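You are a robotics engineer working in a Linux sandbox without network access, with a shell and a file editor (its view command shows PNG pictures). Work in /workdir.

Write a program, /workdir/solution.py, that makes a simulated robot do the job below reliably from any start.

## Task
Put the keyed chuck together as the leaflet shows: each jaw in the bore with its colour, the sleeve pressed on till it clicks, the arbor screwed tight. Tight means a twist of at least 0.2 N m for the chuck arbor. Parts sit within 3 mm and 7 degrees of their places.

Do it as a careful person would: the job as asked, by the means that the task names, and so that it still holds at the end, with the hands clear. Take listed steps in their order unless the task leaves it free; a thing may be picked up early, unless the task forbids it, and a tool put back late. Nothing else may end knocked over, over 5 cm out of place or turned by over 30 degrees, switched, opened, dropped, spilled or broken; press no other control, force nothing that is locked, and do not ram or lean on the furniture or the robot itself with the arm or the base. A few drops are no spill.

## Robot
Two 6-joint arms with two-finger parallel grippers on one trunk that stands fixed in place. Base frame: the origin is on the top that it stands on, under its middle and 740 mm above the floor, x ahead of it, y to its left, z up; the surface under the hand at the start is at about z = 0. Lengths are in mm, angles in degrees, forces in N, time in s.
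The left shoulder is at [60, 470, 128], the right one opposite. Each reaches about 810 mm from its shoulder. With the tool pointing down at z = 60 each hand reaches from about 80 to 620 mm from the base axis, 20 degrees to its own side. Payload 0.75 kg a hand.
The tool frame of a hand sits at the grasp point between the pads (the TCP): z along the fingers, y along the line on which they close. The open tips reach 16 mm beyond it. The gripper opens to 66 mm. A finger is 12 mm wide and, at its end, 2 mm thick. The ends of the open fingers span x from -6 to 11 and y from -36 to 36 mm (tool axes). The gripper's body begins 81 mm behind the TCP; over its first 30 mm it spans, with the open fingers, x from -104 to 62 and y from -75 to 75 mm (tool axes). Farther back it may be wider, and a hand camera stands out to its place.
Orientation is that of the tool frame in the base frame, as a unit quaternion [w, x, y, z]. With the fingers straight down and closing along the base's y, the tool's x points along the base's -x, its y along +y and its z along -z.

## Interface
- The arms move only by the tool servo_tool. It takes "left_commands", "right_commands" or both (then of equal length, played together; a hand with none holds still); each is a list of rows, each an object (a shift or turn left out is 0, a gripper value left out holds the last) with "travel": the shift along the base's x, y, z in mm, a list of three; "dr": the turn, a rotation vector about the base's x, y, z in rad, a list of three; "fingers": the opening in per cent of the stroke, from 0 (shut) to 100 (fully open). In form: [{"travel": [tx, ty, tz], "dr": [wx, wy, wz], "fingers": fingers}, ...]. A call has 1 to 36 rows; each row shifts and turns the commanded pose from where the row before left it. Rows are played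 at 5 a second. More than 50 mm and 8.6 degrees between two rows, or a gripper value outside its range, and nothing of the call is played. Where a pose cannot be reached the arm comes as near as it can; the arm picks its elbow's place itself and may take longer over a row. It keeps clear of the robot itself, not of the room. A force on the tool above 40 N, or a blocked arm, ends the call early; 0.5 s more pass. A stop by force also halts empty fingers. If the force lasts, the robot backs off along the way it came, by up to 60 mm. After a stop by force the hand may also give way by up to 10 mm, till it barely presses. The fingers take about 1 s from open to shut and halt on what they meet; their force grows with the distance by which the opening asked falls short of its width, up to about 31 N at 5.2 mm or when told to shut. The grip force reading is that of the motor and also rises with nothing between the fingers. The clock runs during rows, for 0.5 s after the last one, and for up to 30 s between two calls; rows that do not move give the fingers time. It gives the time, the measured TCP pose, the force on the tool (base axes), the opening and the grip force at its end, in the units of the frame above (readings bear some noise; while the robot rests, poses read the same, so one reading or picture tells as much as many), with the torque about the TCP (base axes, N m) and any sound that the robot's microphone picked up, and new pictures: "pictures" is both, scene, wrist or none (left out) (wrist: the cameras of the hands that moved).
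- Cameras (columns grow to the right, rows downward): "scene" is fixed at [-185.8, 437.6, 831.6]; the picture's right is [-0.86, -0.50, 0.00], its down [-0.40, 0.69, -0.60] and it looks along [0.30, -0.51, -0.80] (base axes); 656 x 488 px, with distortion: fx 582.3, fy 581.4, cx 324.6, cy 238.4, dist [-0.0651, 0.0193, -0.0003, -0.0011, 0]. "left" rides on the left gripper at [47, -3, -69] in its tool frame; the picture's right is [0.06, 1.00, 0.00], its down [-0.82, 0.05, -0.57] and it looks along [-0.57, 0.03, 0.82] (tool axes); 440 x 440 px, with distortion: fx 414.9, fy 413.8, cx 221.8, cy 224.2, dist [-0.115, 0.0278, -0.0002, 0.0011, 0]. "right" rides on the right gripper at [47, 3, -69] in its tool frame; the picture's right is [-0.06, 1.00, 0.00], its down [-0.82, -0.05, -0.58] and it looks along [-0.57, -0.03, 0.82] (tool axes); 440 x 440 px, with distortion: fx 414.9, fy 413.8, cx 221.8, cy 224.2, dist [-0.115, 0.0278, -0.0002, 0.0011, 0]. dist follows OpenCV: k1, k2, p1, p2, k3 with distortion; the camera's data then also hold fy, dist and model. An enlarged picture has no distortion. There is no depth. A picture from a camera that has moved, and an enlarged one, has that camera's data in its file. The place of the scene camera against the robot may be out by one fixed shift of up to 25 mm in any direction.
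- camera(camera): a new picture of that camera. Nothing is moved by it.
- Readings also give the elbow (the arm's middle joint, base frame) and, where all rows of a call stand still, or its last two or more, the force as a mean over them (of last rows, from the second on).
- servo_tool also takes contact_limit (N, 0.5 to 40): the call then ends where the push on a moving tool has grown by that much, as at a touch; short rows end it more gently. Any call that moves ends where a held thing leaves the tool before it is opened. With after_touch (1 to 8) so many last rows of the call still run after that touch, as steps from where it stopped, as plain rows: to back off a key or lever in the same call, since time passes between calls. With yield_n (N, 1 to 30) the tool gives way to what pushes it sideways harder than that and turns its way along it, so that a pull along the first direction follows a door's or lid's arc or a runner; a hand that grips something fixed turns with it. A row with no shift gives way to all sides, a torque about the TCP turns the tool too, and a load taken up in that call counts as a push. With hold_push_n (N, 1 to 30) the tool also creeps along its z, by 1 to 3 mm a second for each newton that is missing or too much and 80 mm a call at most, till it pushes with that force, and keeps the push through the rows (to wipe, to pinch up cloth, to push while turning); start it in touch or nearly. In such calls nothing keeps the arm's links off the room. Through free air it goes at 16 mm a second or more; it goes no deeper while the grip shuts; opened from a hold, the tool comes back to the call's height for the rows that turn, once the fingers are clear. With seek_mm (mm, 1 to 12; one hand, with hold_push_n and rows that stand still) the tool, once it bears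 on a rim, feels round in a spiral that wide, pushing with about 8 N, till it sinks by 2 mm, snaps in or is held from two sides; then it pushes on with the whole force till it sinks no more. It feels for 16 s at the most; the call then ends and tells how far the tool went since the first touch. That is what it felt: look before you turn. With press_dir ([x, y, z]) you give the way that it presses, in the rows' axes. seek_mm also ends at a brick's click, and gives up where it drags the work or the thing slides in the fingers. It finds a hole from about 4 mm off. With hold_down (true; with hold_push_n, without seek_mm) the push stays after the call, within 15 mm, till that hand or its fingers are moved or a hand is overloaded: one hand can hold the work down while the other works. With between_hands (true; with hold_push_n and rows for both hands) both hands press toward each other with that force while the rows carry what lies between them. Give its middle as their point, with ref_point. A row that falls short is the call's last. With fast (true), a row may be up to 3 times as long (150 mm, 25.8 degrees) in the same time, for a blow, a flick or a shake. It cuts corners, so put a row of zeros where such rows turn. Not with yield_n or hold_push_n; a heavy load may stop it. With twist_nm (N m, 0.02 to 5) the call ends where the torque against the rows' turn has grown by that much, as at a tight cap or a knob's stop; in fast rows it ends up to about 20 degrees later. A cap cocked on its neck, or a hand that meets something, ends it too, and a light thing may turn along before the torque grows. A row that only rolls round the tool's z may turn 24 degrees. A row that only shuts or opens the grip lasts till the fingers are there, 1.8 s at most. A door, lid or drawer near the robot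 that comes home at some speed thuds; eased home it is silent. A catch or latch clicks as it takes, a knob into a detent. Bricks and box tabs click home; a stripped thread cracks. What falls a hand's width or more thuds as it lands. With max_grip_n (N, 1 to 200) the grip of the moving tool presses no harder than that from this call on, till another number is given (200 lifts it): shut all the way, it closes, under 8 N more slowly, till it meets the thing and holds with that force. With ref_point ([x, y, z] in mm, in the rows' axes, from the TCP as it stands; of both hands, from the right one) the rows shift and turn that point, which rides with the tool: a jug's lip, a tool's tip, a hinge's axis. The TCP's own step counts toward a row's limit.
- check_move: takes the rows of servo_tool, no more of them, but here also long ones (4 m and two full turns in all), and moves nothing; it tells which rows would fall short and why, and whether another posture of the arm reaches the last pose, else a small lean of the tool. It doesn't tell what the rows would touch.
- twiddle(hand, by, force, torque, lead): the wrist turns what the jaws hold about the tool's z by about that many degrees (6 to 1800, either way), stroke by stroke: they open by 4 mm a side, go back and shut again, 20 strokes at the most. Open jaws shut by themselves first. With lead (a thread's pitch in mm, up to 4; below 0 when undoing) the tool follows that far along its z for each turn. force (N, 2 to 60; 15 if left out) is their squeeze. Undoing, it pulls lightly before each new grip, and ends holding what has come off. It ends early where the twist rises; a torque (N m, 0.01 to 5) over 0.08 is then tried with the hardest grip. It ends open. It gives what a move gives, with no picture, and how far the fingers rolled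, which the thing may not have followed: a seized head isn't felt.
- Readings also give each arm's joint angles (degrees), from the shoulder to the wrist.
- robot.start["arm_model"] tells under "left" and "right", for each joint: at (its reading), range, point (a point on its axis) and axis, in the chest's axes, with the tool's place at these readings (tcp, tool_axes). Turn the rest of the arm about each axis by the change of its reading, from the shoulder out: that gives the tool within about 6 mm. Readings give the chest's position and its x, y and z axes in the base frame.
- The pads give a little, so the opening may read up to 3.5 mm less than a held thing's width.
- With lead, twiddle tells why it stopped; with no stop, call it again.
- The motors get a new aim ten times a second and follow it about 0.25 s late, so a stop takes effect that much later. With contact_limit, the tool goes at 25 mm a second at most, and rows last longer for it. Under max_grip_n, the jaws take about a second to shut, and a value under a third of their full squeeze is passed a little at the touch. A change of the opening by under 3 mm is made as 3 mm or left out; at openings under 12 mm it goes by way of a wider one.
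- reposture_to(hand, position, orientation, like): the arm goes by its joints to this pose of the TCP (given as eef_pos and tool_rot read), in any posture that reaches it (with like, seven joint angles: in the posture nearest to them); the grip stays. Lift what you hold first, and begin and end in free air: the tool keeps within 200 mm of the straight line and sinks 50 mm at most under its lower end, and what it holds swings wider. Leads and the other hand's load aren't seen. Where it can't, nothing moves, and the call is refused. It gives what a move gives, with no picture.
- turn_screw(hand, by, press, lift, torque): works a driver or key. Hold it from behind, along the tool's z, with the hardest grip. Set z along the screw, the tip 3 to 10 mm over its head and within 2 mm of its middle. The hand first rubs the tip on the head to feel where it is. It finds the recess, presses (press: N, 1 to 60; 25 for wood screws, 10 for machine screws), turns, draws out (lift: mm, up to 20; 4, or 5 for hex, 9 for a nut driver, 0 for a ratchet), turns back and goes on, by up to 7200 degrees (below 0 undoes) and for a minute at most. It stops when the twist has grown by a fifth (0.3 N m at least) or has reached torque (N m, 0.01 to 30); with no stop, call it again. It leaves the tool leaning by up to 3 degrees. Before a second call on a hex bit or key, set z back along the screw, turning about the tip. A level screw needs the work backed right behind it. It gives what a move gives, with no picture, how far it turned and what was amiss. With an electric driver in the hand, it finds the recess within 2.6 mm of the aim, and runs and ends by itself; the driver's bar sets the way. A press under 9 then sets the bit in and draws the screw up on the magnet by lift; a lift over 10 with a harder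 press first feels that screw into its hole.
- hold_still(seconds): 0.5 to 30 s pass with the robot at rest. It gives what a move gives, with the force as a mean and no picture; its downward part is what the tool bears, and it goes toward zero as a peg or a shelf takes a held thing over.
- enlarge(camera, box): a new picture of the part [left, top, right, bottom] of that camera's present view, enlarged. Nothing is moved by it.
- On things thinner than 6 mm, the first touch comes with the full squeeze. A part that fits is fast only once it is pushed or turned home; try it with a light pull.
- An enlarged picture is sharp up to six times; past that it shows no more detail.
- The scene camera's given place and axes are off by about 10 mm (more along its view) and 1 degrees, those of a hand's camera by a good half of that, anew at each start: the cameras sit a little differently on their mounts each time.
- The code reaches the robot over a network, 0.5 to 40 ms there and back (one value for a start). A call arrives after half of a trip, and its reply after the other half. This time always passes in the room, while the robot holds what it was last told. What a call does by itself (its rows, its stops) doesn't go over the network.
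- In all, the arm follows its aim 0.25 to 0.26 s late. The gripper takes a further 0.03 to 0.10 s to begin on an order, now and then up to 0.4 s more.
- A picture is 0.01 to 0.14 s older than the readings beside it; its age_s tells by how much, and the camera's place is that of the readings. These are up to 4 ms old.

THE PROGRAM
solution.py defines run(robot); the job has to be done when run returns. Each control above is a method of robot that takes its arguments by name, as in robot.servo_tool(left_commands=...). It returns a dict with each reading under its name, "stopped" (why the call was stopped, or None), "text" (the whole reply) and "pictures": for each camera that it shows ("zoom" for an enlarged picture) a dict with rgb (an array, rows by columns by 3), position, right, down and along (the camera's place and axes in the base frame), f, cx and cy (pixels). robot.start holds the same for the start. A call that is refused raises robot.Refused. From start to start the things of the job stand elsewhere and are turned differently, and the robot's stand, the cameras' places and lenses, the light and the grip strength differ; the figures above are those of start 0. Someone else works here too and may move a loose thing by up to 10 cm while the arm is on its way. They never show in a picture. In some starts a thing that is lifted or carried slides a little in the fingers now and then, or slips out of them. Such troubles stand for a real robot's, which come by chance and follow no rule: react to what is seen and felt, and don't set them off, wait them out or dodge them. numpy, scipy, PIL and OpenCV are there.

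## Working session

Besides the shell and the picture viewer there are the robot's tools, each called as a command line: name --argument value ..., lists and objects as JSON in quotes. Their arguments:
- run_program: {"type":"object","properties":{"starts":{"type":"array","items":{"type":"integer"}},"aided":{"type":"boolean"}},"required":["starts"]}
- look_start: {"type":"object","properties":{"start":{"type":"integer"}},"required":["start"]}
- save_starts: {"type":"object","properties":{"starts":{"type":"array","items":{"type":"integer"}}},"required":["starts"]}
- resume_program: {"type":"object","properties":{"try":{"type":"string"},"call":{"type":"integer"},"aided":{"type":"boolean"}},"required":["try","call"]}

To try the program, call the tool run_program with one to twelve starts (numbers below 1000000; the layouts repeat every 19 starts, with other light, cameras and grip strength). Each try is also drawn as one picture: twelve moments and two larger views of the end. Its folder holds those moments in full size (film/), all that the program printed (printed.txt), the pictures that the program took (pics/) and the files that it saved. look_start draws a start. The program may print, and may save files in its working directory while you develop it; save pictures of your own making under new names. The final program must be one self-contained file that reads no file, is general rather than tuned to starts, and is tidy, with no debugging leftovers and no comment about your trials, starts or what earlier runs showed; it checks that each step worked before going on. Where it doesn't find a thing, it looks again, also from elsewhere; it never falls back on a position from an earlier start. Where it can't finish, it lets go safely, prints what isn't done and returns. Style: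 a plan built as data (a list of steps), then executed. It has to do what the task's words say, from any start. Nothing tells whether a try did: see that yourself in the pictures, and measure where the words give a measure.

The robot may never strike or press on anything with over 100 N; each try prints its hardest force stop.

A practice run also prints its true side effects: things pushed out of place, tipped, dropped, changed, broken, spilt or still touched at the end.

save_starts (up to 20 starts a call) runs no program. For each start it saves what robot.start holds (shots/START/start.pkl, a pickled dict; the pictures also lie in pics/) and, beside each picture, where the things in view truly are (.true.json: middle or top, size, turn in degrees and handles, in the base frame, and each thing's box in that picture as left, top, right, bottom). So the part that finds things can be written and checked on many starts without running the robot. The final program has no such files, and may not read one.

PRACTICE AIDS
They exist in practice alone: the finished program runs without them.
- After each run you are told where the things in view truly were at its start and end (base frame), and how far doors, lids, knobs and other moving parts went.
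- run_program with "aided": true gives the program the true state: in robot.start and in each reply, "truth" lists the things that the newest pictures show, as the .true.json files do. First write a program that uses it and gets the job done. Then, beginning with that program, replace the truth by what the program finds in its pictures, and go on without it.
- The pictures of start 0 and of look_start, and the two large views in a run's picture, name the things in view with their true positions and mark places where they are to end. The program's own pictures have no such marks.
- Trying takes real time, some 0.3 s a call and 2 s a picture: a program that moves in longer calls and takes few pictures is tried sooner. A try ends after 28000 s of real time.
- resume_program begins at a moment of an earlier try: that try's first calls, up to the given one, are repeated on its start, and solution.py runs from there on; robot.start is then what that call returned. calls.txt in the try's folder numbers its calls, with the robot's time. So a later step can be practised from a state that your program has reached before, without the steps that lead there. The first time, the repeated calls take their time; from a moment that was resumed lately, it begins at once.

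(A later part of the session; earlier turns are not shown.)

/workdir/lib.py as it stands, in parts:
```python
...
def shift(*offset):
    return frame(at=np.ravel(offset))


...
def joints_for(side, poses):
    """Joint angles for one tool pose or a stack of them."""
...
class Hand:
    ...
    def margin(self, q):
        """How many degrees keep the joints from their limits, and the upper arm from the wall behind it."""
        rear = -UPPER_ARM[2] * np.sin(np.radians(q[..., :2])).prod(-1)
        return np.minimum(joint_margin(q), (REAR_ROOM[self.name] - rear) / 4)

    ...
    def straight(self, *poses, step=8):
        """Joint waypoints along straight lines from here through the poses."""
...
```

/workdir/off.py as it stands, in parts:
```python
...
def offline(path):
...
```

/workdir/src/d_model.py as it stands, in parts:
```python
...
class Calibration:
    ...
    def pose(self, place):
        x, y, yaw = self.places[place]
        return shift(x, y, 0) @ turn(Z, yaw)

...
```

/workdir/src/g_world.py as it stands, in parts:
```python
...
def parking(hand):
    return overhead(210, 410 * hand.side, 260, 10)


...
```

```bash
cd /workdir; cat src/g_world.py
```

```text
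# ---------------------------------------------------------------- the parts, their grasps and their ways into the chuck

Grasp = collections.namedtuple('Grasp', 'pose site width opening cost final')


def grasps_at(sites, width, depths, final=True, extra=0, best=8, aside=2.5, step=7.5, play=13):
    """Grasps about sites whose y is the line of closing, at all pitches, with the site at several spots on the pads.

    At a pitch of 35, the camera looks down the site's z. Only a `final` grasp will do for fitting the part.
    """
    return [Grasp(site @ turn(Y, pitch) @ DOWN @ shift(-x, 0, -depth), site[:3, 3], width, min(width + play, STROKE),
                  extra + final * min(abs(pitch - best) / 30, 2) ** 2 + abs(x) / 4 + (depth - depths[0]) / 2, final)
            for site in sites for pitch in np.arange(180, -180, -step) for depth in depths for x in sorted({0, -aside, aside})]


def jaw_grasps():
    grasps = grasps_at([shift(0, 0, 48)], 9, (10, 13.5)) + grasps_at([shift(0, 0, 46)], 9, (14.5,), extra=5, aside=3.5)
    slants = [angle(grasp.pose[:3, :3] @ (-.51, 0, .86), -Z) for grasp in grasps]
    grasps = [grasp._replace(cost=grasp.cost + 3 * ramp(slant, 22, 4) + 2 * (slant > 48)) for grasp, slant in zip(grasps, slants)]
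    askew = [shift(0, 0, z) @ turn(X, skew) for z in (14, 30, 46) for skew in (-20, 0, 20)]
    return grasps + grasps_at(askew, 10, (14,), False, 4, aside=3.5, step=15)


def overhang(grip):
    """How far the fingers stand out beyond the end faces of a nut half, with the grip at this pose in the half's frame."""
    pads = np.vstack([finger_corners(48, depth, side)[::2] for depth in (0, 5, 10) for side in (1, -1)])
    return -apply(grip, pads)[:, 0].min()


def half_grasps():
    def wall(roll):
        return [turn(Z, at) @ shift(22.7, 0, 6.5) @ turn(Y, 7 + roll) @ turn(Z, flip) for at in range(-75, 76, 15) for flip in (-90, 90)]

    across = [shift(3, 0, 6) @ turn(Z, flip) for flip in (0, 180)]
    askew = [shift(1.2, 0, 6) @ turn(Z, flip + skew) for flip in (0, 180) for skew in (-6, 6)]
    faces = [turn(Z, at) @ shift(22.7, 0, 5) @ turn(X, flip) for at in (-76, 76) for flip in (-90, 90)]
    final = grasps_at(across, 49, (12, 13.5), aside=2) + grasps_at(askew, 49, (12.5,), extra=3)
    return ([grasp._replace(cost=grasp.cost + 3 * ramp(overhang(grasp.pose), 3.5, 9)) for grasp in final] + grasps_at(faces, 10, (12, 14), False, 3)
            + grasps_at(wall(0), 3.8, (13,), False, 1.5, step=10) + grasps_at(wall(-15) + wall(15), 4.2, (13,), False, 5, step=12)
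            + grasps_at(wall(-20) + wall(0) + wall(20), 4.2, (13.5,), False, 8, aside=0, step=12, play=8))


def arbor_grasps():
    faces = [shift(9.5, 0, 22) @ turn(Y, 90) @ turn(Z, flip) for flip in (-90, 90)]
    shank = [grasp for grasp in grasps_at([shift(0, 0, 42), shift(0, 0, 48)], 12, (11, 13.5), False, 2, aside=0, step=12)
             if ARBOR.distance(apply(grasp.pose, hand_points(20)[0])).min() > 3]
    return grasps_at([shift(0, 0, 22)], 26, (8, 11, 13.5), best=35) + shank + grasps_at(faces, 16, (13.5,), False, 3, step=180)


def ring_grasps():
    wall = [shift(11.3, 0, 2.5) @ turn(Z, flip) for flip in (-90, 90)]
    return grasps_at([shift(0, 0, 2.5)], 32, (13.5, 15), best=15) + grasps_at(wall, 9.5, (14.5, 16), False, 3, aside=0, play=6)


class Part:
    """A loose part. `seats` are its places in the body's frame; `way` gives its offsets from a seat, far to near.

    It is aimed to within `play`, pushed in with `push`, and may stop `short` of the way's end.
    """

    def __init__(self, name, kind, shape, grasps, seats, way, play, push, short=2, force=200, side='left'):
        self.name, self.kind, self.shape, self.grasps, self.seats, self.way = name, kind, shape, grasps, seats, way
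        self.play, self.push, self.short, self.force, self.side = play, push, short, force, side
        self.pose, self.seat, self.on_body, self.fast = None, None, None, False
        self.leads, self.last_y = [], 245 * SIDES[side]
        self.spins = np.array([turn(Z, spin) for spin in (range(0, 360, 10) if shape.round else [0])])

    def middle(self):
        return apply(self.pose, self.shape.middle)

    def astray(self):
        """How far the part is from its seat, in mm and degrees."""
        off = inv(self.seat) @ self.on_body
        return norm(apply(off, self.shape.middle) - self.shape.middle), angle(off[:3, 2], Z) if self.shape.round else gap(off, np.eye(4))[1]


def nut_seats(yaw):
    return [shift(0, 0, COLLAR) @ turn(Z, yaw + side) for side in (0, 180)]


def make_parts():
    parts = []
    for colour, azimuth in BORES.items():
        seat = turn(Z, azimuth) @ shift(BORE_RADIUS, 0, COLLAR) @ turn(Y, BORE_LEAN) @ shift(0, 0, -33)
        parts.append(Part(colour + ' jaw', 'jaw', jaw_shape(colour), jaw_grasps(), [seat],
                          [shift(6, 0, 49), shift(.6, 0, 37), shift(0, 0, 16)], 1, 5, short=4))
    for name in ('first nut half', 'second nut half'):
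        parts.append(Part(name, 'half', HALF, half_grasps(), nut_seats(0),
                          [shift(17, 0, 25), shift(14, 0, 2.5), shift(.6, 0, 1.5)], .9, 5, force=12))
    parts.append(Part('sleeve', 'sleeve', SLEEVE, grasps_at([shift(0, 0, 26)], 55, (9,), best=22), [shift(0, 0, FLANGE + .5)],
                      [shift(0, 0, 49), shift(0, 0, 18.5), shift(0, 0, 5)], .7, 12, short=3, side='right'))
    parts.append(Part('back ring', 'ring', RING, ring_grasps(), [shift(0, 0, SHOULDER)],
                      [shift(0, 0, 16), shift(0, 0, 6.5), shift(0, 0, 1.5)], .5, 8, side='right'))
    parts.append(Part('arbor', 'arbor', ARBOR, arbor_grasps(), [shift(0, 0, SPIGOT - 13.7)],
                      [shift(0, 0, 28), shift(0, 0, 16.5), shift(0, 0, 7.5)], .5, 6, side='right'))
    return parts


# How a part that has been let go may lie off its seat.
STRAYS = {
    'jaw': [shift(0, 0, z) for z in range(0, 31, 3)],
    'half': [shift(x, y, 0) @ turn(Z, yaw) for x, y, yaw in lattice((-1, 2, 5, 8), (-3, 0, 3), (-12, 0, 12))],
    'sleeve': [shift(0, 0, z) for z in range(0, 21, 4)],
    'ring': [shift(0, 0, z) for z in (0, 2.5, 5)],
    'arbor': [shift(0, 0, z) for z in range(0, 16, 3)],
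}


def column(profile):
    top = max(z for _, z in profile)
    return Shape([], [], [Lathe([(0, 0), *profile, (0, top)])], (0, 0, top / 2), np.hypot(profile[0][0], top / 2))


ZONE = 113
COMPASS = np.array([apply(turn(Z, azimuth), X) for azimuth in range(0, 360, 15)])


def base_zones(radius):
    return [(column([(radius, 0), (radius, 82), (60, 100)]), shift(60, 470 * side, 0)) for side in SIDES.values()]


class World:
    """What is known to stand on the table, and the zones round the arms' bases that the robot keeps its hands out of."""

    def __init__(self):
        self.parts, self.body = make_parts(), None
        post = column([(44, 0), (52, 14), (52, 42), (48, 52), (36, 54), (36, 120), (12, 330)])
        base = column([(104, 0), (104, 18), (66, 18), (66, 170)])
        self.fixed = {'post': (post, np.eye(4)), 'left base': (base, shift(60, 470, 0)), 'right base': (base, shift(60, -470, 0))}
        self.zones = base_zones(ZONE)

    def part(self, name):
        return next(part for part in self.parts if part.name == name)

    def halves(self):
        return [part for part in self.parts if part.kind == 'half']

    def move_body(self, pose):
        self.body = pose
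        for part in self.parts:
            if part.on_body is not None:
                part.pose = pose @ part.on_body

    def fitted(self, body):
        return [(part.shape, body @ part.on_body) for part in self.parts if part.on_body is not None]

    def things(self, *skip):
        body = [(BODY, self.body)] if self.body is not None and BODY not in skip else []
        fixed = [thing for thing in self.fixed.values() if thing[0] not in skip]
        return [*fixed, *body, *((p.shape, p.pose) for p in self.parts if p.pose is not None and p not in skip)]

    def holders(self, part):
        """The poses in which a part stands in the holes, or on the peg, of the boards."""
        spots = {'jaw': [('left board', (x, 45, 9)) for x in (-55, 0, 55)], 'ring': [('right board', (48, -40, 17))],
                 'arbor': [('right board', (10, 45, 11))]}
        return [self.fixed[board][1] @ shift(spot) for board, spot in spots.get(part.kind, ())]

    def free_spot(self, part, y):
        """A flat place about this y, on the table or on a board, with as much room round it as can be had."""
        spots = lattice(np.arange(130, 291, 10), np.arange(max(y - 180, -380), min(y + 180, 380) + 1, 10), (0, 9))
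        ground, air = rings((1, 3), (14, 3), (26, 3), (36, 3), pitch=9), rings((20, 26), (40, 26), (60, 26), (100, 190), pitch=14)
        flat = np.abs(self.clearance(spots[:, None] + ground, part) - 3).max(1) < 1
        room = self.clearance(spots[:, None] + air, part).min(1)
        return spots[(100 * flat + np.minimum(room, 17) - norm(spots - (205, y, 0), axis=1) / 15).argmax()]

    def clearance(self, points, *skip, far=25, zones=()):
        """Each point's distance from the table and from the things on it, up to `far`."""
        flat = points.reshape(-1, 3)
        clear = np.minimum(flat[:, 2], far)
        for shape, pose in (*self.things(*skip), *zones):
            offset = flat - apply(pose, shape.middle)
            near = np.flatnonzero(np.einsum('ij,ij->i', offset, offset) < (shape.reach + far) ** 2)
            if len(near):
                clear[near] = np.minimum(clear[near], shape.distance(apply(inv(pose), flat[near])))
        return clear.reshape(points.shape[:-1])

    def room(self, poses, points, *skip, zones=()):
        """The least clearance of the points when carried to each of a stack of poses."""
        least = [self.clearance(points @ np.swapaxes(some[:, :3, :3], 1, 2) + some[:, None, :3, 3], *skip, zones=zones).min(1)
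                 for some in np.array_split(poses, 1 + len(poses) // 400) if len(some)]
        return np.concatenate([np.zeros(0), *least])

    def hand_room(self, poses, width, *skip):
        """Clearance of a hand at each pose; its bulk is kept farther off than its fingers."""
        fingers, bulk = (self.room(poses, points, *skip, zones=self.zones) for points in hand_points(round(width)))
        return np.minimum(fingers, bulk - 3)

    def load_room(self, hand, poses, width):
        """Clearance of a hand, together with what it holds, at each pose."""
        room = self.hand_room(poses, width)
        return room if hand.held is None else np.minimum(room, self.room(poses @ hand.hold, hand.held.shape.points))

    def grounded(self, part, pose):
        """The pose, laid flat if it nearly is, and raised or lowered onto what bears the part."""
        for held in self.holders(part):
            if gap(pose, held)[0] < 4 and angle(pose[:3, 2], Z) < 8:
                return shift(0, 0, held[2, 3] - pose[2, 3]) @ frame(align(pose[:3, 2], Z)[:3, :3] @ pose[:3, :3], pose[:3, 3])
        up = Z * np.sign(pose[2, 2])
        if angle(pose[:3, 2], up) < 6:
            middle = apply(pose, part.shape.middle)
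            pose = shift(middle) @ align(pose[:3, 2], up) @ shift(-middle) @ pose
        rises = np.arange(-5, 5.1, .25)
        free = self.room(np.array([shift(0, 0, rise) @ pose for rise in rises]), part.shape.points, part) > -.2
        return shift(0, 0, rises[free.argmax()]) @ pose if free.any() and not free[0] else pose

    def merit(self, part, match):
        """The quality of a match, less if little shows of it, or if it floats, sinks in or would topple as it lies."""
        points = apply(match.pose, part.shape.points)
        clear = self.clearance(points, part)
        if part.kind in ('jaw', 'arbor') and match.pose[2, 2] > .7:
            clear = np.where(part.shape.points[:, 2] < 24, np.maximum(clear, 0), clear)
        feet = points[clear < clear.min() + 2.5] - apply(match.pose, part.shape.middle)
        lever = (feet @ COMPASS.T).min(0).max()
        shown = ramp(match.count, 20, 110) * (ramp(match.paint, .3, .6) if part.kind == 'jaw' else 1)
        return quality(match) * shown * (1 - .5 * ramp(abs(clear.min()), 2.5, 8)) * (1 - .3 * ramp(lever, 2, 8))

    def identify(self, part, views):
        """The likeliest match in close views for a part that lies about where it is thought to, or None."""
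        middle, covers, merit = part.middle(), self.things(part), functools.partial(self.merit, part)
        chart = Chart(views, (middle[0] - 55, middle[0] + 55, middle[1] - 55, middle[1] + 55), 1)
        near, floors = norm(chart.grid - middle[:2], axis=2) < 22, FLOORS[:2 + (norm((middle - self.body[:3, 3])[:2]) < 90)]
        matches = find_part(chart, part.shape, [[part.pose]], covers, merit, 1, 1, near)
        for spread in (LOOSE, LYING):
            if part.kind == 'half' and spread is LOOSE or max(map(merit, matches), default=0) < .6:
                matches += find_part(chart, part.shape, ways_to_lie(part.shape, rests(part.kind, floors), 12), covers, merit, 2, 10, near, spread)
        if not matches:
            return None
        best = max(matches, key=merit)
        if part.kind in ('half', 'sleeve'):
            best = max(best, fit(views, part.shape, best.pose @ turn(X, 180, part.shape.middle), LOOSE, covers, (4, 3, 2, 2)), key=merit)
        guesses = [(best.pose @ turn(Z, yaw), LOOSE) for yaw in range(-24, 25, 8) if part.kind == 'half']
        guesses += [(shift(3 * way) @ best.pose, LYING) for way in COMPASS[::4] if merit(best) < .6]
        return max([best, *(fit(views, part.shape, guess, spread, covers, (4, 3, 2, 2)) for guess, spread in guesses)], key=merit)


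# ---------------------------------------------------------------- planning

NEVER = 1e6
SIDE_Y = 260


def pose_costs(world, hand, poses, widths, *skip, need=.8):
    """What it costs to have the hand at each pose with its fingers at each of the widths.

    `need` is the least room that will do, in mm for the hand and in degrees for the joints.
    """
    q = hand.joints(poses)
    margin = hand.margin(q)
    cost = np.where((margin > need) & (poses[:, 2, 2] < -.3), 6 * ramp(margin, 5, -5) + hand.misgivings(q), NEVER)
    for width in widths:
        live = np.flatnonzero(cost < NEVER)
        room = world.hand_room(poses[live], width, *skip)
        cost[live] += np.where(room > need, 16 * ramp(room, 4, -4) ** 2 + ramp(room, 12, 0), NEVER)
    return cost / len(widths)


def upright_frame(part, pose):
    """The same pose of a round part, spun so that its own y lies level."""
    if not part.shape.round or abs(pose[2, 2]) > .9999:
        return pose
    return pose @ turn(Z, heading(pose[2, :2]))


def reach_costs(world, hand, part, pose, grasps, need=.4):
    """For each grasp, the cost of taking or leaving the part lying in this pose, and the best pose of the grip."""
    spun = upright_frame(part, pose) @ part.spins
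    grips = (spun[None] @ np.array([grasp.pose for grasp in grasps])[:, None]).reshape(-1, 4, 4)
    spans, cost = np.repeat([(grasp.opening, grasp.width) for grasp in grasps], len(spun), 0), np.full(len(grips), NEVER)
    for span in set(map(tuple, spans[:1] if part.kind == 'jaw' and pose[2, 2] > .9 else spans)):
        live = np.flatnonzero((spans == span).all(1) & (np.abs(grips[:, 2, 1]) < .75) & (grips[:, 2, 2] < -.5))
        cost[live] = pose_costs(world, hand, grips[live], span, part, need=need)
        live = live[cost[live] < NEVER / 9]
        cost[live] += pose_costs(world, hand, grips[live] @ shift(0, 0, -30), span[:1], part, need=need) / 2
    live = np.flatnonzero(cost < NEVER / 9)
    sight = np.linspace(apply(pose, part.shape.middle), (grips[live] @ shift(0, 0, -30) @ hand.eye)[:, :3, 3], 12)[2:8]
    cost[live] += 8 * (world.clearance(sight, part).min(0) < 0) + 12 * ramp(world.room(grips[live], hand_points(0)[1], part), 8, 1)
    cost = (cost + 3 * (1 + grips[:, 2, 2]) + 4 * grips[:, 2, 1] ** 2).reshape(len(grasps), -1)
    return cost.min(1), grips.reshape(len(grasps), -1, 4, 4)[np.arange(len(grasps)), cost.argmin(1)]


def safe_opening(world, part, grasp, grip):
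    """The opening with which to come round a part: narrower where the fingers' backs would pass close by something."""
    room = functools.partial(world.hand_room, np.array([grip, grip @ shift(0, 0, -8)]))
    enough = min(room(grasp.width, part).min(), 1) - .3
    openings = np.linspace(grasp.opening, min(grasp.width + 7, grasp.opening), 4)
    return next((opening for opening in openings if room(opening + 5, part).min() > enough), openings[-1])


def free_seats(world, part):
    return [seat for seat in part.seats if not any(other.seat is not None and other is not part and other.kind == part.kind
                                                   and np.allclose(other.seat, seat) for other in world.parts)]


def seat_costs(world, hand, part, grasps, need=.3):
    """For each grasp, the cost of bringing the part into the chuck, with the best seat and spin."""
    options = [(seat, spin) for seat in free_seats(world, part) for spin in part.spins]
    holds = np.array([grasp.pose for grasp in grasps])[:, None]
    cost = np.repeat([0 if grasp.final else NEVER for grasp in grasps], len(options)).astype(float)
    width = next((grasp.width for grasp in grasps if grasp.final), 0)
    twin = world.halves() if part.kind == 'half' else []
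    for offset, back, extra in ((part.way[-1], 0, 4), (part.way[-1], 25, 4), (part.way[0], 0, 0)):
        poses = (np.array([world.body @ seat @ offset @ spin for seat, spin in options])[None] @ holds).reshape(-1, 4, 4)
        live = np.flatnonzero(cost < NEVER / 9)
        cost[live] += pose_costs(world, hand, poses[live] @ shift(0, 0, -back), (width + extra,), part, *twin, need=need) / 2
    cost += 3 * (1 + poses[:, 2, 2]) + np.abs(hand.joints(poses)[:, 5]) / 150
    cost = cost.reshape(len(grasps), -1)
    return cost.min(1), [options[k] for k in cost.argmin(1)]


def choose_nut_seats(world, hands):
    """Turns the split of the nut from its place as little as it takes for the hands to bring both halves."""
    half, options = copy.copy(world.halves()[0]), []
    grasps = [grasp for grasp in half.grasps if grasp.final and grasp.pose[2, 2] < -.75]
    for yaw in (0, 15, -15, 30, -30, 45, -45, 60, -60):
        if options and min(options)[0] < abs(yaw) / 6 + 3:
            break
        cost = abs(yaw) / 6
        for seat in nut_seats(yaw):
            half.seats = [seat]
            cost += min((seat_costs(world, hand, half, grasps)[0] + [grasp.cost for grasp in grasps]).min() + 12 * (name != half.side)
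                        for name, hand in hands.items())
        options.append((cost, yaw))
    for half in world.halves():
        half.seats = nut_seats(min(options)[1])


def resting_places(world, hand, part, y, slant=0, like=()):
    """Poses in which a part can be laid down about this y, the same side up as in the poses `like`.

    With a `slant` (up to 1) they are tipped toward the way the part is held, and it is left to fall flat by itself.
    """
    ups = {'jaw': [X], 'half': [Z, -X], 'sleeve': [Z, X], 'ring': [Z], 'arbor': [X]}[part.kind]
    ups = [unit((1 - slant) * up - slant * hand.hold[2, :3]) if slant else up
           for up in ups if all(angle(up, pose[2, :3]) < 30 for pose in like)]
    spot, taken = world.free_spot(part, y), [other.pose for other in world.parts if other.pose is not None]
    holes = [hole for hole in world.holders(part) if part.kind == 'jaw' and all(gap(hole, other)[0] > 15 for other in taken)]
    poses = sum(ways_to_lie(part.shape, [(up, 0) for up in ups], 30), [])
    return holes + [shift(spot - apply(pose, part.shape.middle) * (1, 1, 0)) @ pose for pose in poses]


def laying_grip(world, hand, wished):
    """The pose of the grip that lays its part down in a wished pose, or else right side up, or else as nearly flat as it can."""
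    choices = [(rest[1, 3], slant, [rest]) for rest in wished for slant in (0, .2)]
    choices += [(SIDE_Y * hand.side, slant, [np.eye(4)]) for slant in (0, .2)]
    choices += [(SIDE_Y * hand.side, slant) for slant in (0, .25, .5, .75, 1)]
    for places in itertools.chain([wished], (resting_places(world, hand, hand.held, *choice) for choice in choices)):
        options = [reach_costs(world, hand, hand.held, rest, [hand.grasp._replace(pose=inv(hand.hold))], -1.4) for rest in places]
        cost, grip = min(((cost[0], grips[0]) for cost, grips in options), key=lambda option: option[0], default=(NEVER, None))
        if cost < NEVER / 9:
            return grip
    raise Trouble('the %s cannot be laid down as it is held' % hand.held.name)


Move = collections.namedtuple('Move', 'cost hand grasp grip rests')


def easiest_move(world, hands, part):
    """The easiest way to take a part, to be laid down again wherever it can go; None if there is no way."""
    for need in (0, -2.5):
        moves = [Move(cost + grasp.cost, hand, grasp, grip, []) for hand in hands
                 for grasp, cost, grip in zip(part.grasps, *reach_costs(world, hand, part, part.pose, part.grasps, need))]
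        move = min(moves, key=lambda move: move.cost)
        if move.cost < NEVER / 9:
            return move
    return None


def best_move(world, hands, part, need=.4):
    """How to take a part next: for the chuck at once or, where that is awkward, to be laid down at `rests` first.

    What no hand can do well alone is handed over by way of a place between the arms.
    """
    detour, grasps, moves, able = 7, part.grasps, [], []
    own = np.array([grasp.cost for grasp in grasps])
    fitting = functools.cache(lambda hand: own + seat_costs(world, hand, part, grasps)[0])
    for hand in hands:
        now, grips = reach_costs(world, hand, part, part.pose, grasps, need)
        if now.min() < NEVER / 9:
            now += 3 * (hand.side * part.middle()[1] < 0)
            k = (now + fitting(hand)).argmin()
            moves.append(Move(now[k] + fitting(hand)[k], hand, grasps[k], grips[k], None))
            able.append((hand, now + own, grips))
    for shared, (hand, now, grips) in itertools.product((False, True), able):
        if min(move.cost for move in moves) < (35 if shared else min(now) + min(fitting(hand)) + detour):
            continue
        takers = [hand] + [other for other in hands if shared and other is not hand]
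        places = resting_places(world, hand, part, 0 if shared else SIDE_Y * hand.side)
        reach = np.hstack([[reach_costs(world, taker, part, place, grasps)[0] for place in places] for taker in takers])
        value = (reach + np.concatenate([fitting(taker) for taker in takers])).min(1)
        for _ in range(2):
            value = np.minimum(value, (reach + np.tile(own, len(takers)) + (reach + value[:, None]).min(0)).min(1) + detour)
        total = now + reach[:, :len(grasps)] + value[:, None] + detour
        j, k = np.unravel_index(total.argmin(), total.shape)
        moves.append(Move(total[j, k], hand, grasps[k], grips[k], [places[j]]))
    moves = [move for move in moves if move.cost < NEVER / 9]
    if moves:
        return min(moves, key=lambda move: move.cost)
    return best_move(world, hands, part, -1.2) if need > 0 else easiest_move(world, hands, part)


def allowed_move(plan, world, hands, part):
    """The move that `plan` finds, with the zones round the bases widened or narrowed till the robot agrees to it."""
    world = copy.copy(world)
    for radius in (ZONE, ZONE + 5, ZONE + 10, ZONE + 15, ZONE + 22, ZONE - 7, ZONE - 15):
        world.zones = base_zones(radius)
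        move = plan(world, hands.values(), part)
        if move and move.hand.may_go(move.grip, min(move.grasp.opening + 3, STROKE)):
            return move
    raise Trouble('no hand can take the %s' % part.name)


def best_orbit(world, hands, centre, depth, widths, skip, sweeps, bias=np.zeros_like):
    """The hand, and its grips from first to last in the frame of `centre`, for turning something about that frame's z.

    `sweeps` lists turns in degrees with what each costs; `bias` gives the cost of beginning at each azimuth.
    """
    azimuths, leans, options = np.arange(0, 360, 5), np.arange(-50, 51, 5), []

    def grip(azimuth, lean):
        return turn(Z, azimuth) @ turn(Y, lean) @ DOWN @ shift(0, 0, -depth)

    poses = centre @ np.array([grip(azimuth, lean) for lean, azimuth in lattice(leans, azimuths)])
    for name, hand in hands.items():
        cost = (pose_costs(world, hand, poses, widths, *skip, need=.2) + 5 * (1 + poses[:, 2, 2])
                + pose_costs(world, hand, poses @ shift(0, 0, -25), widths[:1], *skip, need=.2) / 2).reshape(len(leans), -1)
        cost[np.abs(leans) > 40] += 5
        for sweep, extra in sweeps:
            steps = np.int32(np.sign(sweep)) * np.arange(2 + int(abs(sweep) / 5 - .1))
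            total = np.max([np.roll(cost, -step, 1) for step in steps], 0) + bias(azimuths) + extra + (hand.side * hand.pose[1, 3] > 370)
            i, k = np.unravel_index(total.argmin(), total.shape)
            options.append((total[i, k], name, leans[i], azimuths[k], sweep))
    cost, name, lean, azimuth, sweep = min(options)
    if cost >= NEVER / 9:
        raise Trouble('no hand can turn round the chuck')
    return hands[name], np.array([grip(azimuth + gone, lean) for gone in np.linspace(0, sweep, 2 + int(abs(sweep) / 7.5))])


def overhead(x, y, z, lean=35):
    """A pose of the grip; with this lean, the camera looks straight down."""
    return shift(x, y, z) @ turn(Y, lean) @ DOWN


def parking(hand):
    return overhead(210, 410 * hand.side, 260, 10)


def route(world, hand, goal, width=None):
    """Joint waypoints to a pose, backed off and lifted at both ends as far as it takes to pass clear of everything."""
    width = max(hand.width, width or 0)

    def room(corners):
        """The clearance along a path, and the degrees gone."""
        path = np.vstack([np.linspace(a, b, 2 + int(np.abs(a - b).max() / 2)) for a, b in zip(corners, corners[1:])])
        poses = np.array([hand.pose_at(q) for q in path])
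        allowed = hand.margin(path) > min(-1.5, hand.margin(hand.q) - .2)
        return np.where(allowed, world.load_room(hand, poses, width), -NEVER), np.r_[0, np.cumsum(np.abs(np.diff(path, axis=0)).max(1))]

    def free(corners, berth=12):
        clear, gone = room(corners)
        first, last = (end - 1 - .3 * abs(end) for end in clear[[0, -1]])
        return clear[-1] > -NEVER and (clear >= np.minimum(berth, np.minimum(first + gone / 2, last + (gone[-1] - gone) / 2))).all()

    def near(pose):
        return np.clip(hand.joints(pose), JOINT_LOW, JOINT_HIGH)

    def backed_off(pose):
        for distance, way in itertools.product((0, 20, 40, 65), (-pose[:3, 2], Z, pose[:3, 0], -pose[:3, 0])):
            corners = [hand.joints(pose), near(shift(distance * way) @ pose)]
            if room(corners)[0][-1] > 20 and free(corners):
                return hand.pose_at(corners[1])
        return pose

    if hand.margin(hand.joints(goal)) < -1.5:
        raise Trouble('a pose is out of reach')
    inner, outer = overhead(180, 180 * hand.side, 270, 20), overhead(200, 360 * hand.side, 260, 15)
    for berth, back, via in itertools.product((12, 6), (False, True), ([], [inner], [outer], [outer, inner], [inner, outer])):
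        ends = [backed_off(pose) if back else pose for pose in (hand.pose, goal)]
        for lift in (0, 15, 30, 50, 75, 105, 140):
            floor = min(pose[2, 3] for pose in ends) + lift
            lifted = [shift(0, 0, max(floor - pose[2, 3], lift / 3)) @ pose for pose in ends if lift]
            corners = [*map(near, ends[:back] + lifted[:1] + via + lifted[1:] + ends[1:1 + back]), hand.joints(goal)]
            if free([hand.q, *corners], berth):
                return corners
    hand.balks.append(hand.joints(goal))
    raise Trouble('no free way for the %s arm' % hand.name)


def viewpoint(world, hand, target, distance, tilt, unlike=(), skip=()):
    """A free pose of the grip that shows the target from about this tilt, and from another side than `unlike`; or None."""
    cameras = np.array([shift(target) @ turn(Z, azimuth) @ turn(Y, lean) @ turn(Z, roll - azimuth - 90) @ DOWN @ shift(0, 0, -distance)
                        for lean in (0, 12, 24, 36, 48) for azimuth in range(0, 360 if lean else 1, 30) for roll in range(0, 360, 30)])
    poses = cameras @ inv(hand.eye)
    q = hand.joints(poses)
    cost = (np.abs(np.degrees(np.arccos(np.clip(-cameras[:, 2, 2], -1, 1))) - tilt) / 8 + np.abs(q - hand.q).max(1) / 45
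            + 2 * (1 + poses[:, 2, 2]) + NEVER * (hand.margin(q) < 2) + 2 * ramp(q[:, 2], 70, 40) + hand.misgivings(q))
    for view in unlike:
        cost += 8 * ramp(norm(cameras[:, :3, 2] - unit(target - view.pose[:3, 3]), axis=1), .6, 0)
    around = target + lattice(*[(-8, 8)] * 2, [4])
    best, options = np.argsort(cost)[:min(np.sum(cost < NEVER), 300)], []
    for k, clear in zip(best, world.hand_room(poses[best], STROKE)):
        if clear > 14 and len(options) < 50:
            hidden = sum(shape.hides(apply(inv(pose), around), apply(inv(pose), cameras[k, :3, 3])).sum()
                         for shape, pose in world.things(*skip))
            options.append((cost[k] + hidden + 2 * ramp(clear, 22, 14), k))
    return poses[min(options)[1]] if options else None
```

```bash
cd /workdir; cat off.py; head -12 runs/071_start131/calls.txt | cut -c1-400; sed -n 120,200p devrun.py; cat drops.py; cat full.py
```

```text
import sys; sys.path.insert(0,'/workdir')
from devrun import *
class FakeRobot:
    Refused=Exception
def offline(path):
    S.robot=FakeRobot();S.f=sys.stdout
    job,S.calls,S.nv=U(open('/workdir/runs/'+path,'rb')).load()
    for old,new in zip(job.world.parts,lib.make_parts()):
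        for k in('shape','grasps','way','force','spins','play','push','short'): setattr(old,k,getattr(new,k))
        for k,v in vars(new).items(): old.__dict__.setdefault(k,v)
    for h in job.hands.values(): h.__dict__.setdefault('balks',[])
    job.world.__dict__.setdefault('zones',lib.World().zones)
    job.world.fixed['post']=lib.World().fixed['post']
    if not hasattr(job,'sounds'):
        job.sounds=['snap']*('click of the sleeve' in job.done)
        for h in job.hands.values(): h.sounds=job.sounds
    return job
1 3.1 s servo_tool
2 3.9 s servo_tool
3 5.8 s servo_tool
4 6.5 s servo_tool
5 8.5 s servo_tool
6 9.2 s servo_tool
7 11.2 s servo_tool
8 11.9 s servo_tool
9 18.7 s servo_tool
10 21.4 s servo_tool
11 24.0 s servo_tool
12 24.0 s camera
        if n=='Grasp': return AnyGrasp
        return super().find_class(m,n)
    def persistent_load(s,p): return S.robot if p=='robot' else getattr(lib,p)
def checkpoint(job,name):
    for vs in job.overview.values():
        for v in vs: v.__dict__.pop('facing',0);v.__dict__.pop('paints',0)
    P(open(f'ck_{name}.pkl','wb')).dump((job,S.calls,S.nv));log('CHECKPOINT',name)
def restore(path):
    job,S.calls,S.nv=U(open('/workdir/runs/'+path,'rb')).load()
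    for old,new in zip(job.world.parts,lib.make_parts()):
        for k in('shape','grasps','way','force','spins','play','push','short'): setattr(old,k,getattr(new,k))
        for k,v in vars(new).items(): old.__dict__.setdefault(k,v)
    for h in job.hands.values(): h.read(S.robot.start)
    job.world.zones=lib.World().zones
    job.world.fixed['post']=lib.World().fixed['post']
    if not hasattr(job,'sounds'):
        job.sounds=['snap']*('click of the sleeve' in job.done)
        for h in job.hands.values(): h.sounds=job.sounds
    S.job=job
    return job
TN={'red jaw':'red chuck jaw','yellow jaw':'yellow chuck jaw','blue jaw':'blue chuck jaw','first nut half':'split nut half','second nut half':'split nut half','sleeve':'knurled sleeve','back ring':'back ring','arbor':'chuck arbor'}
def seed(job,truth):
    "rough poses from the truth"
    for p in job.world.parts:
        t=tr(TN[p.name],truth)[-1 if 'second' in p.name else 0]
        b=tr('jaw board' if p.side=='left' else 'sleeve board',truth)[0];off=job.world.fixed[p.side+' board'][1][:2,3]-b['centre'][:2]
        R=turn(Z,t['yaw'])@turn(X,t['tilt'])
        p.pose=shift(np.r_[off,0]+t['centre'])@R@shift(-p.shape.middle)
def guard(f):
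    def run(robot):
        try: f(begin(robot))
        except Exception:
            log(traceback.format_exc());print(traceback.format_exc()[-120:])
            if S.job: checkpoint(S.job,'fail')
        log('end real',time.time()-T0,'cpu',time.process_time())
    return run

def resume(path,robot):
    job=restore(path)
    lib.Job.__init__=lambda j,r:(j.__dict__.update(vars(job)),setattr(S,'job',j))[1]
    lib.run(robot)
import sys; sys.path.insert(0,'/workdir')
from devrun import *
def inject(robot,p=.6):
    rng=np.random.default_rng(int(abs(sum(robot.start['left_eef_pos']))*10));seen=set();go=lib.Job.go
    def mygo(job,hand,pose,width=None):
        part=hand.held
        if part and part.name not in seen:
            seen.add(part.name)
            if rng.random()<(p if part.kind!='jaw' else p/2):
                real=hand.robot
                class R:
                    def __getattr__(s,k): return getattr(real,k)
                    def servo_tool(s,**kw):
                        k=hand.name+'_commands';rows=kw[k];n=int(rng.integers(2,max(3,len(rows)-2)))
                        rows=[dict(r) for r in rows[:n+3]];rows[min(n,len(rows)-1)]['fingers']=min(100,(hand.width+14)/.66);kw[k]=rows
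                        r=real.servo_tool(**kw);r['stopped']='injected drop';log('DROP',part.name,n,r[hand.name+'_eef_pos']);return r
                for o in job.hands.values():
                    if o is not hand and o.side*o.pose[1,3]<370: job.park(o)
                hand.robot=R()
                try: return go(job,hand,pose,width)
                finally: hand.robot=real
        return go(job,hand,pose,width)
    lib.Job.go=mygo
@guard
def run(robot): inject(robot);lib.run(robot)
import sys; sys.path.insert(0,'/workdir')
from devrun import *
@guard
def run(robot): lib.run(robot)
```

```bash
cd /workdir; cat > an87.py <<'E'
from off import *
import glob
for ck in sorted(glob.glob('runs/0[67]*/ck_0.pkl')):
    job=offline(ck[5:])
    o=[]
    for h in job.hands.values():
        path=h.straight(shift(220,h.pose[1,3],280)@DOWN,parking(h),step=40)
        m=h.margin(np.array(path))
        o.append(f'{h.name} {h.pose[:3,3].round()} m0 {h.margin(h.q):.1f} min {m.min():.1f}@{m.argmin()}/{len(m)} q{path[m.argmin()].round()}')
    print(ck[5:17],*o)
E
python an87.py 2>&1 | awk '{print}' | sort -t' ' -k1,1 | cut -c1-230 | awk 'NR%1==0' | grep -E "min -?[0-3]\.|min -" | head -30; cat src/d_model.py | sed -n 1,80p
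```

```text
071_start131 left [288.  10. 223.] m0 5.2 min -2.0@2/14 q[ 71.  36.  26.   0. 118.  71.] right [ 350. -384.  316.] m0 14.4 min 9.3@3/5 q[ 28. -33. 110.  -0. 103.  28.]


# ---------------------------------------------------------------- the arms' kinematics and their calibration

SIDES = {'left': 1, 'right': -1}
UPPER_ARM, FOREARM, HAND = np.array([60., 0, 300]), 300., 199.7
JOINT_LOW, JOINT_HIGH = np.array([-30, -95, 28, -100, 15, -165]), np.array([74.5, 66, 160, 100, 121, 165])
MASSES = [(1, 1., (15, 0, 190)), (2, .5, (0, 0, 100)), (2, .5, (0, 0, 260)), (4, .4, (0, 0, 40)), (5, .7, (-10, 0, 110))]


def shoulder(side):
    return np.array([60., 470 * side, 128])


def chain(side, q):
    """The tool pose at these joint angles, with each joint's frame and axis."""
    axes = [-side * Z, Y, Y, -side * Z, Y, -side * Z]
    links = [shoulder(side), (0, 0, 0), UPPER_ARM, Z * FOREARM, (0, 0, 0), (0, 0, 0)]
    frames, pose = [], np.eye(4)
    for axis, link, value in zip(axes, links, q):
        pose = pose @ frame(rotation(np.radians(value) * axis), link)
        frames.append(pose)
    return pose @ shift(Z * HAND), np.array(frames), np.array([f[:3, :3] @ axis for f, axis in zip(frames, axes)])


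def joints_for(side, poses):
    """Joint angles for one tool pose or a stack of them."""
    wrist = poses[..., :3, 3] - HAND * poses[..., :3, 2] - shoulder(side)
    swing, span, upper = np.arctan2(wrist[..., 1], wrist[..., 0]), norm(wrist, axis=-1), norm(UPPER_ARM)
    lean = np.arccos(wrist[..., 2] / span)
    first, second = (np.arccos(np.clip((a * a + span * span - b * b) / (2 * a * span), -1, 1)) for a, b in ((upper, FOREARM), (FOREARM, upper)))
    first, second = lean - first - np.arctan2(*UPPER_ARM[::2]), lean + second
    c, s, cf, sf = np.cos(swing), np.sin(swing), np.cos(second), np.sin(second)
    forearm = np.stack([np.stack(row, -1) for row in ((c * cf, s * cf, -sf), (-s, c, 0 * c), (c * sf, s * sf, cf))], -2)
    m = forearm @ poses[..., :3, :3]
    twist, roll = np.arctan2(m[..., 1, 2], m[..., 0, 2]), np.arctan2(m[..., 2, 1], -m[..., 2, 0])
    return np.degrees(np.stack([-side * swing, first, second - first, -side * twist, np.arccos(m[..., 2, 2]), -side * roll], -1))


def joint_margin(q):
    return np.minimum(q - JOINT_LOW, JOINT_HIGH - q).min(-1)


def weight_torques(side, q):
    """The torque of the arm's own weight on each joint, in N m."""
    _, frames, axes = chain(side, q)
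    torques = np.zeros(6)
    for link, mass, place in MASSES:
        levers = apply(frames[link], place) - frames[:link + 1, :3, 3]
        torques[:link + 1] += (np.cross(levers, -Z * mass * 9.81e-3) * axes[:link + 1]).sum(1)
    return torques


def twists(pose, axes, points):
    """Steps of a pose, in its own frame, per degree about each of the axes."""
    return np.radians(np.c_[axes @ pose[:3, :3], np.cross(axes, pose[:3, 3] - points) @ pose[:3, :3]]).T


class ArmModel:
    """Where an arm's camera truly is for given joint readings.

    Its 30 numbers, six of each: joint offsets, joint gains, sag per N m, the base's error and the camera mount's error.
    """
    SPREAD = np.array([[3] * 6, [.6] * 6, [.01, .1, .15, .6, .5, .3], [.2, .2, .2, 1.5, 1.5, 1.5], [.6, .6, .6, 5, 5, 5]]).ravel()
    MIDDLE, SCALE = np.array([62, 10, 90, 20, 88, 20]), np.r_[[np.radians(1)] * 3, 1, 1, 1]

    def __init__(self, side, mount):
        self.side, self.mount, self.errors = side, mount, np.zeros((5, 6))

    def causes(self, q):
        return np.array([np.ones(6), np.radians(q - self.MIDDLE), weight_torques(self.side, q) - (0, 7, 4.8, 0, 0, 0)])

    def base(self):
        return shift(shoulder(self.side)) @ motion(self.errors[3] * self.SCALE) @ shift(-shoulder(self.side))

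    def lens(self):
        return self.mount @ motion(self.errors[4] * self.SCALE)

    def camera(self, q, slopes=False):
        causes = self.causes(q)
```

```bash
cd /workdir; cat ed.py; cat > an87.py <<'E'
from off import *
import glob
P_=[]
for ck in sorted(glob.glob('runs/0[5-7]*/ck_0.pkl')):
    try: job=offline(ck[5:])
    except Exception: continue
    for h in job.hands.values(): P_.append([h.side,*h.pose[:3,3]*(1,h.side,1),h.margin(h.q)])
P_=np.array(P_)
for s in (1,-1): print(s,P_[P_[:,0]==s].min(0).round(),P_[P_[:,0]==s].max(0).round(),len(P_))
rng=np.random.default_rng(0)
for h in job.hands.values():
  bad=0
  for k in range(400):
    p=shift(rng.uniform(230,420),h.side*rng.uniform(-30,450),rng.uniform(150,360))@DOWN
    h.q=joints_for(h.side,p)
    if h.margin(h.q)<-1: continue
    path=h.straight(shift(220,h.side*max(h.side*h.pose[1,3],140),280)@DOWN,parking(h),step=40)
    m=h.margin(np.array(path))
    if m.min()<min(-1.6,h.margin(h.q)-.5): bad+=1;print(p[:3,3].round(),m.min().round(1),h.margin(h.q).round(1))
  print(h.name,bad)
E
python an87.py 2>&1 | tail -30; grep -n "LEAFLET" -A6 src/b_shapes.py | head -40
```

```text
def sub(f,a,b,n=1):
    f=f if '/' in f or not f[1]=='_' else '/workdir/src/'+f
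    s=open(f).read();assert s.count(a)>=1,(f,'missing',a[:80]);assert n==0 or s.count(a)==n,(f,s.count(a),a[:80]);open(f,'w').write(s.replace(a,b))
def between(f,a,b,new):
    f=f if '/' in f or not f[1]=='_' else '/workdir/src/'+f
    s=open(f).read();i=s.index(a);j=s.index(b,i+1) if b else len(s);open(f,'w').write(s[:i]+new+s[j:])
1 [  1. 272.  10. 204.  -1.] [  1. 396. 470. 292.  30.] 164
-1 [ -1. 274.  41. 222.   6.] [ -1. 389. 429. 345.  29.] 164
left 0
right 0
242:LEAFLET = leaflet_shape()
243-JAW_BOARD = board_shape((-70, 70, 30, 60, 0, 31), [])
244-SLEEVE_BOARD = board_shape((-5, 25, 30, 60, 0, 25), [(10, 45)], [Block(40, 56, -48, -32, 0, 16.5), Block(43, 53, -45, -35, 0, 22)])
```

```bash
cd /workdir; W=230 ./s 071_start126 "STEP\|TROUBLE\|MOVE\|!!\|DROP\|set_down\|squeezed" | sed -n 1,90p
```

```text
== runs/071_start126
1:[0 0s] STEP survey of the table real3
49:[49 125s] STEP search for the parts real129
67:[75 196s] STEP red jaw real509
74:[80 236s]    MOVE 0.7 left [210.6 252.3  67. ] lean0@129 y44 w 9 rest None from [210.6 252.3   9. ] t0@129 x4
79:[87 252s]    squeezed 8.00 27.90 [211.3 251.6  66.8] lean0@-114 y44 q [ 54.  -9. 132.   4.  55.   8.]
117:[107 287s] STEP yellow jaw real584
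124:[111 295s]    MOVE 6.0 left [218.2 195.   66.9] lean30@-63 y27 w 9 rest None from [216.9 197.5   9. ] t0@120 x-83
129:[118 312s]    squeezed 8.00 28.20 [217.6 195.4  66.9] lean30@-63 y27 q [ 59.  19. 101.   3.  89.  -3.]
167:[141 352s] STEP blue jaw real658
174:[145 361s]    MOVE 0.7 left [223.2 142.7  67. ] lean0@-22 y-111 w 9 rest None from [223.2 142.7   9. ] t0@-22 x-1
179:[154 383s]    squeezed 8.00 27.90 [222.1 142.7  67.9] lean1@164 y-112 q [  63.    7.  113.    3.   59. -138.]
183:[157 393s] DROP blue jaw 23 [218.8, -15.4, 162.1]
184:[157 393s] TROUBLE the left arm was stopped: injected drop
186:[159 394s] STEP blue jaw real697
197:[182 434s]    MOVE 34.7 left [284.6  36.1  19.2] lean29@115 y24 w 10 rest [206.5 346.6   4.3] t90@60 x-120 from [285.1  46.7   5.6] t91@-86 x-120
202:[188 464s]    squeezed 8.40 28.30 [284.7  36.1  20.1] lean29@115 y24 q [ 60.  20. 109.   8.  21. -10.]
204:[190 466s] set_down left  cpu196
214:[205 496s]    MOVE 31.2 left [216.6 376.9  18.5] lean0@-102 y148 w 10 rest [193.  370.    4.3] t90@-0 x180 from [210.4 347.6   4.3] t90@78 x-35
215:[207 518s]   !!  every row is in reach
220:[215 532s]    squeezed 8.00 27.90 [217.1 376.7  18.2] lean0@-149 y148 q [ 28. -17. 153.   3.  44.  87.]
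222:[217 534s] set_down left  cpu220
232:[229 558s]    MOVE 13.5 left [247.  361.5  18.2] lean42@-23 y67 w 9 rest None from [196.2 382.9   3.9] t87@-23 x159
237:[236 591s]    squeezed 8.00 27.60 [247.9 360.9  17.4] lean43@-23 y67 q [ 26.  19. 120.   7.  83.   2.]
311:[308 708s] STEP first nut half real1116
321:[312 719s]    MOVE 5.2 left [132.6 286.4  31.1] lean10@64 y15 w 49 rest None from [133.3 276.5  15.2] t38@96 x110
322:[313 719s]   !!  every row is in reach
327:[319 736s]    squeezed 47.60 9.90 [133.7 286.7  30.6] lean11@62 y16 q [ 57. -20. 153.  18.  42. -26.]
391:[339 771s] STEP second nut half real1200
400:[343 780s]    MOVE 4.8 left [ 93.3 167.7  27.4] lean23@-23 y67 w 49 rest None from [ 85.8 170.9   8.9] t0@-18 x-23
405:[351 798s]    squeezed 47.60 10.20 [ 93.7 168.6  26.7] lean22@-21 y67 q [ 71.  11. 120.  22.  63.  37.]
409:[354 803s] DROP second nut half 6 [186.6, 28.9, 143.7]
410:[354 803s] TROUBLE the left arm was stopped: injected drop
412:[356 804s] STEP second nut half real1236
425:[378 857s]    MOVE 6.2 left [122.3  69.3  19.5] lean25@62 y17 w 3.80 rest [] from [141.5  64.2   1.3] t99@103 x87
426:[378 857s]    MOVE 6.2 left [122.3  69.3  19.5] lean25@62 y17 w 3.80 rest [] from [141.5  64.2   1.3] t99@103 x87
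430:[385 899s]   !! stopped in row 7 (left hand): the force on the tool passed its limit at 40 N (the readings are from after the stop); the commanded pose is now the measured one
431:[385 899s] TROUBLE the left arm was stopped: stopped in row 7 (left hand): the force on the tool passed its limit at 40 N (the readings are from after the stop); the commanded pose is now the measured one
433:[387 900s] STEP second nut half real1718
443:[392 911s]    MOVE 11.6 left [133.3  71.4  15.7] lean31@45 y147 w 3.80 rest [] from [148.6  56.2   9.8] t180@-80 x132
444:[392 911s]    MOVE 11.6 left [133.3  71.4  15.7] lean31@45 y147 w 3.80 rest [] from [148.6  56.2   9.8] t180@-80 x132
448:[399 955s]   !! stopped in row 5 (left hand): the force on the tool passed its limit at 53 N (the readings are from after the stop); the commanded pose is now the measured one
449:[399 955s] TROUBLE the left arm was stopped: stopped in row 5 (left hand): the force on the tool passed its limit at 53 N (the readings are from after the stop); the commanded pose is now the measured one
451:[401 957s] STEP second nut half real1897
460:[406 967s]    MOVE 11.8 left [145.5  59.4  17.5] lean0@-61 y41 w 49 rest [] from [148.8  55.6  10. ] t180@119 x131
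461:[406 967s]    MOVE 11.8 left [145.5  59.4  17.5] lean0@-61 y41 w 49 rest [] from [148.8  55.6  10. ] t180@119 x131
463:[407 998s] TROUBLE a pose is out of reach
465:[409 999s] STEP second nut half real1987
475:[413 1009s]    MOVE 12.1 left [145.5  59.6  17.4] lean0@-29 y42 w 49 rest [] from [148.8  55.9   9.9] t180@151 x132
476:[413 1009s]    MOVE 12.1 left [145.5  59.6  17.4] lean0@-29 y42 w 49 rest [] from [148.8  55.9   9.9] t180@151 x132
478:[414 1039s] TROUBLE a pose is out of reach
480:[416 1041s] STEP second nut half real2072
489:[420 1049s]    MOVE 12.1 left [128.9  64.2  16.3] lean21@53 y-18 w 3.80 rest [] from [148.3  55.5   9.8] t180@161 x132
490:[420 1049s]    MOVE 12.1 left [128.9  64.2  16.3] lean21@53 y-18 w 3.80 rest [] from [148.3  55.5   9.8] t180@161 x132
494:[425 1086s]   !! stopped in row 5 (left hand): the force on the tool passed its limit at 40 N (the readings are from after the stop); the commanded pose is now the measured one
495:[425 1086s] TROUBLE the left arm was stopped: stopped in row 5 (left hand): the force on the tool passed its limit at 40 N (the readings are from after the stop); the commanded pose is now the measured one
497:[427 1088s] STEP second nut half real2139
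507:[432 1098s]    MOVE 11.1 left [130.3  69.7  15.9] lean31@41 y-37 w 3.80 rest [] from [144.5  53.5  10. ] t180@-137 x128
508:[432 1098s]    MOVE 11.1 left [130.3  69.7  15.9] lean31@41 y-37 w 3.80 rest [] from [144.5  53.5  10. ] t180@-137 x128
512:[439 1139s]   !! stopped in row 6 (left hand): the force on the tool passed its limit at 49 N (the readings are from after the stop); the commanded pose is now the measured one
513:[439 1139s] TROUBLE the left arm was stopped: stopped in row 6 (left hand): the force on the tool passed its limit at 49 N (the readings are from after the stop); the commanded pose is now the measured one
515:[441 1141s] STEP second nut half real2212
525:[446 1152s]    MOVE 11.8 left [124.2  62.6  14.8] lean41@75 y-7 w 3.80 rest [] from [144.6  53.5   9.8] t180@-138 x128
526:[446 1152s]    MOVE 11.8 left [124.2  62.6  14.8] lean41@75 y-7 w 3.80 rest [] from [144.6  53.5   9.8] t180@-138 x128
531:[455 1198s]    squeezed 5.90 11.80 [123.2  61.2  16.2] lean40@76 y-7 q [  70.   11.  132.   91.   20. -105.]
532:[457 1202s] TROUBLE the fingers did not close properly on the second nut half
534:[459 1203s] STEP second nut half real2291
544:[464 1214s]    MOVE 11.9 left [119.3  58.6  15.9] lean31@72 y174 w 3.80 rest [] from [139.9  51.9  10. ] t180@-134 x129
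545:[464 1214s]    MOVE 11.9 left [119.3  58.6  15.9] lean31@72 y174 w 3.80 rest [] from [139.9  51.9  10. ] t180@-134 x129
550:[476 1266s]    squeezed 5.90 11.70 [119.7  57.1  17.4] lean30@73 y174 q [ 73.  12. 125.  48.  23. 121.]
551:[478 1269s] TROUBLE the fingers did not close properly on the second nut half
553:[480 1271s] STEP second nut half real2369
562:[485 1281s]    MOVE 13.1 left [116.5  55.3  16.4] lean21@67 y176 w 3.80 rest [] from [137.4  51.6  10. ] t180@175 x131
563:[485 1281s]    MOVE 13.1 left [116.5  55.3  16.4] lean21@67 y176 w 3.80 rest [] from [137.4  51.6  10. ] t180@175 x131
568:[497 1331s]    squeezed 5.20 11.70 [115.8  55.3  17.8] lean21@65 y176 q [ 75.  14. 118.  27.  34. 145.]
570:[499 1333s] set_down left  cpu803
581:[513 1364s]    MOVE 7.8 left [215.5 374.8  17.4] lean0@-79 y-166 w 49 rest [] from [214.2 379.6   9.9] t180@101 x-76
582:[513 1364s]    MOVE 7.8 left [215.5 374.8  17.4] lean0@-79 y-166 w 49 rest [] from [214.2 379.6   9.9] t180@101 x-76
583:[514 1364s]   !!  every row is in reach
588:[523 1413s]    squeezed 47.60 9.70 [216.7 375.4  17. ] lean0@-56 y-165 q [ 29. -17. 153.   3.  44. 134.]
590:[525 1415s] set_down left  cpu877
601:[539 1442s]    MOVE 39.9 left [229.9 389.3  15. ] lean45@59 y-31 w 49 rest [217.5 365.7  24.5] t90@60 x60 from [227.3 384.9  10. ] t180@46 x-121
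602:[539 1442s]    MOVE 39.9 left [229.9 389.3  15. ] lean45@59 y-31 w 49 rest [217.5 365.7  24.5] t90@60 x60 from [227.3 384.9  10. ] t180@46 x-121
603:[540 1442s]   !!  every row is in reach
608:[547 1488s]    squeezed 47.60 9.90 [231.1 389.   15.6] lean45@59 y-31 q [ -11.    7.  144.   40.   68. -157.]
610:[549 1490s] set_down left  cpu954
620:[561 1514s]    MOVE 17.1 left [243.4 372.8  29.1] lean51@50 y-37 w 3.80 rest [230.8 363.8   0. ] t0@-147 x150 from [213.2 369.5  24.4] t90@60 x-32
625:[568 1547s]    squeezed 3.80 12.10 [243.3 372.6  28.1] lean51@50 y-37 q [  -5.   11.  136.   39.   76. -153.]
628:[570 1549s] set_down left  cpu977
640:[594 1592s]    MOVE 18.8 left [230.6 368.6  28. ] lean54@-4 y-86 w 49 rest [232.5 370.    0. ] t0@-117 x180 from [212.7 368.   24.6] t90@4 x96
```

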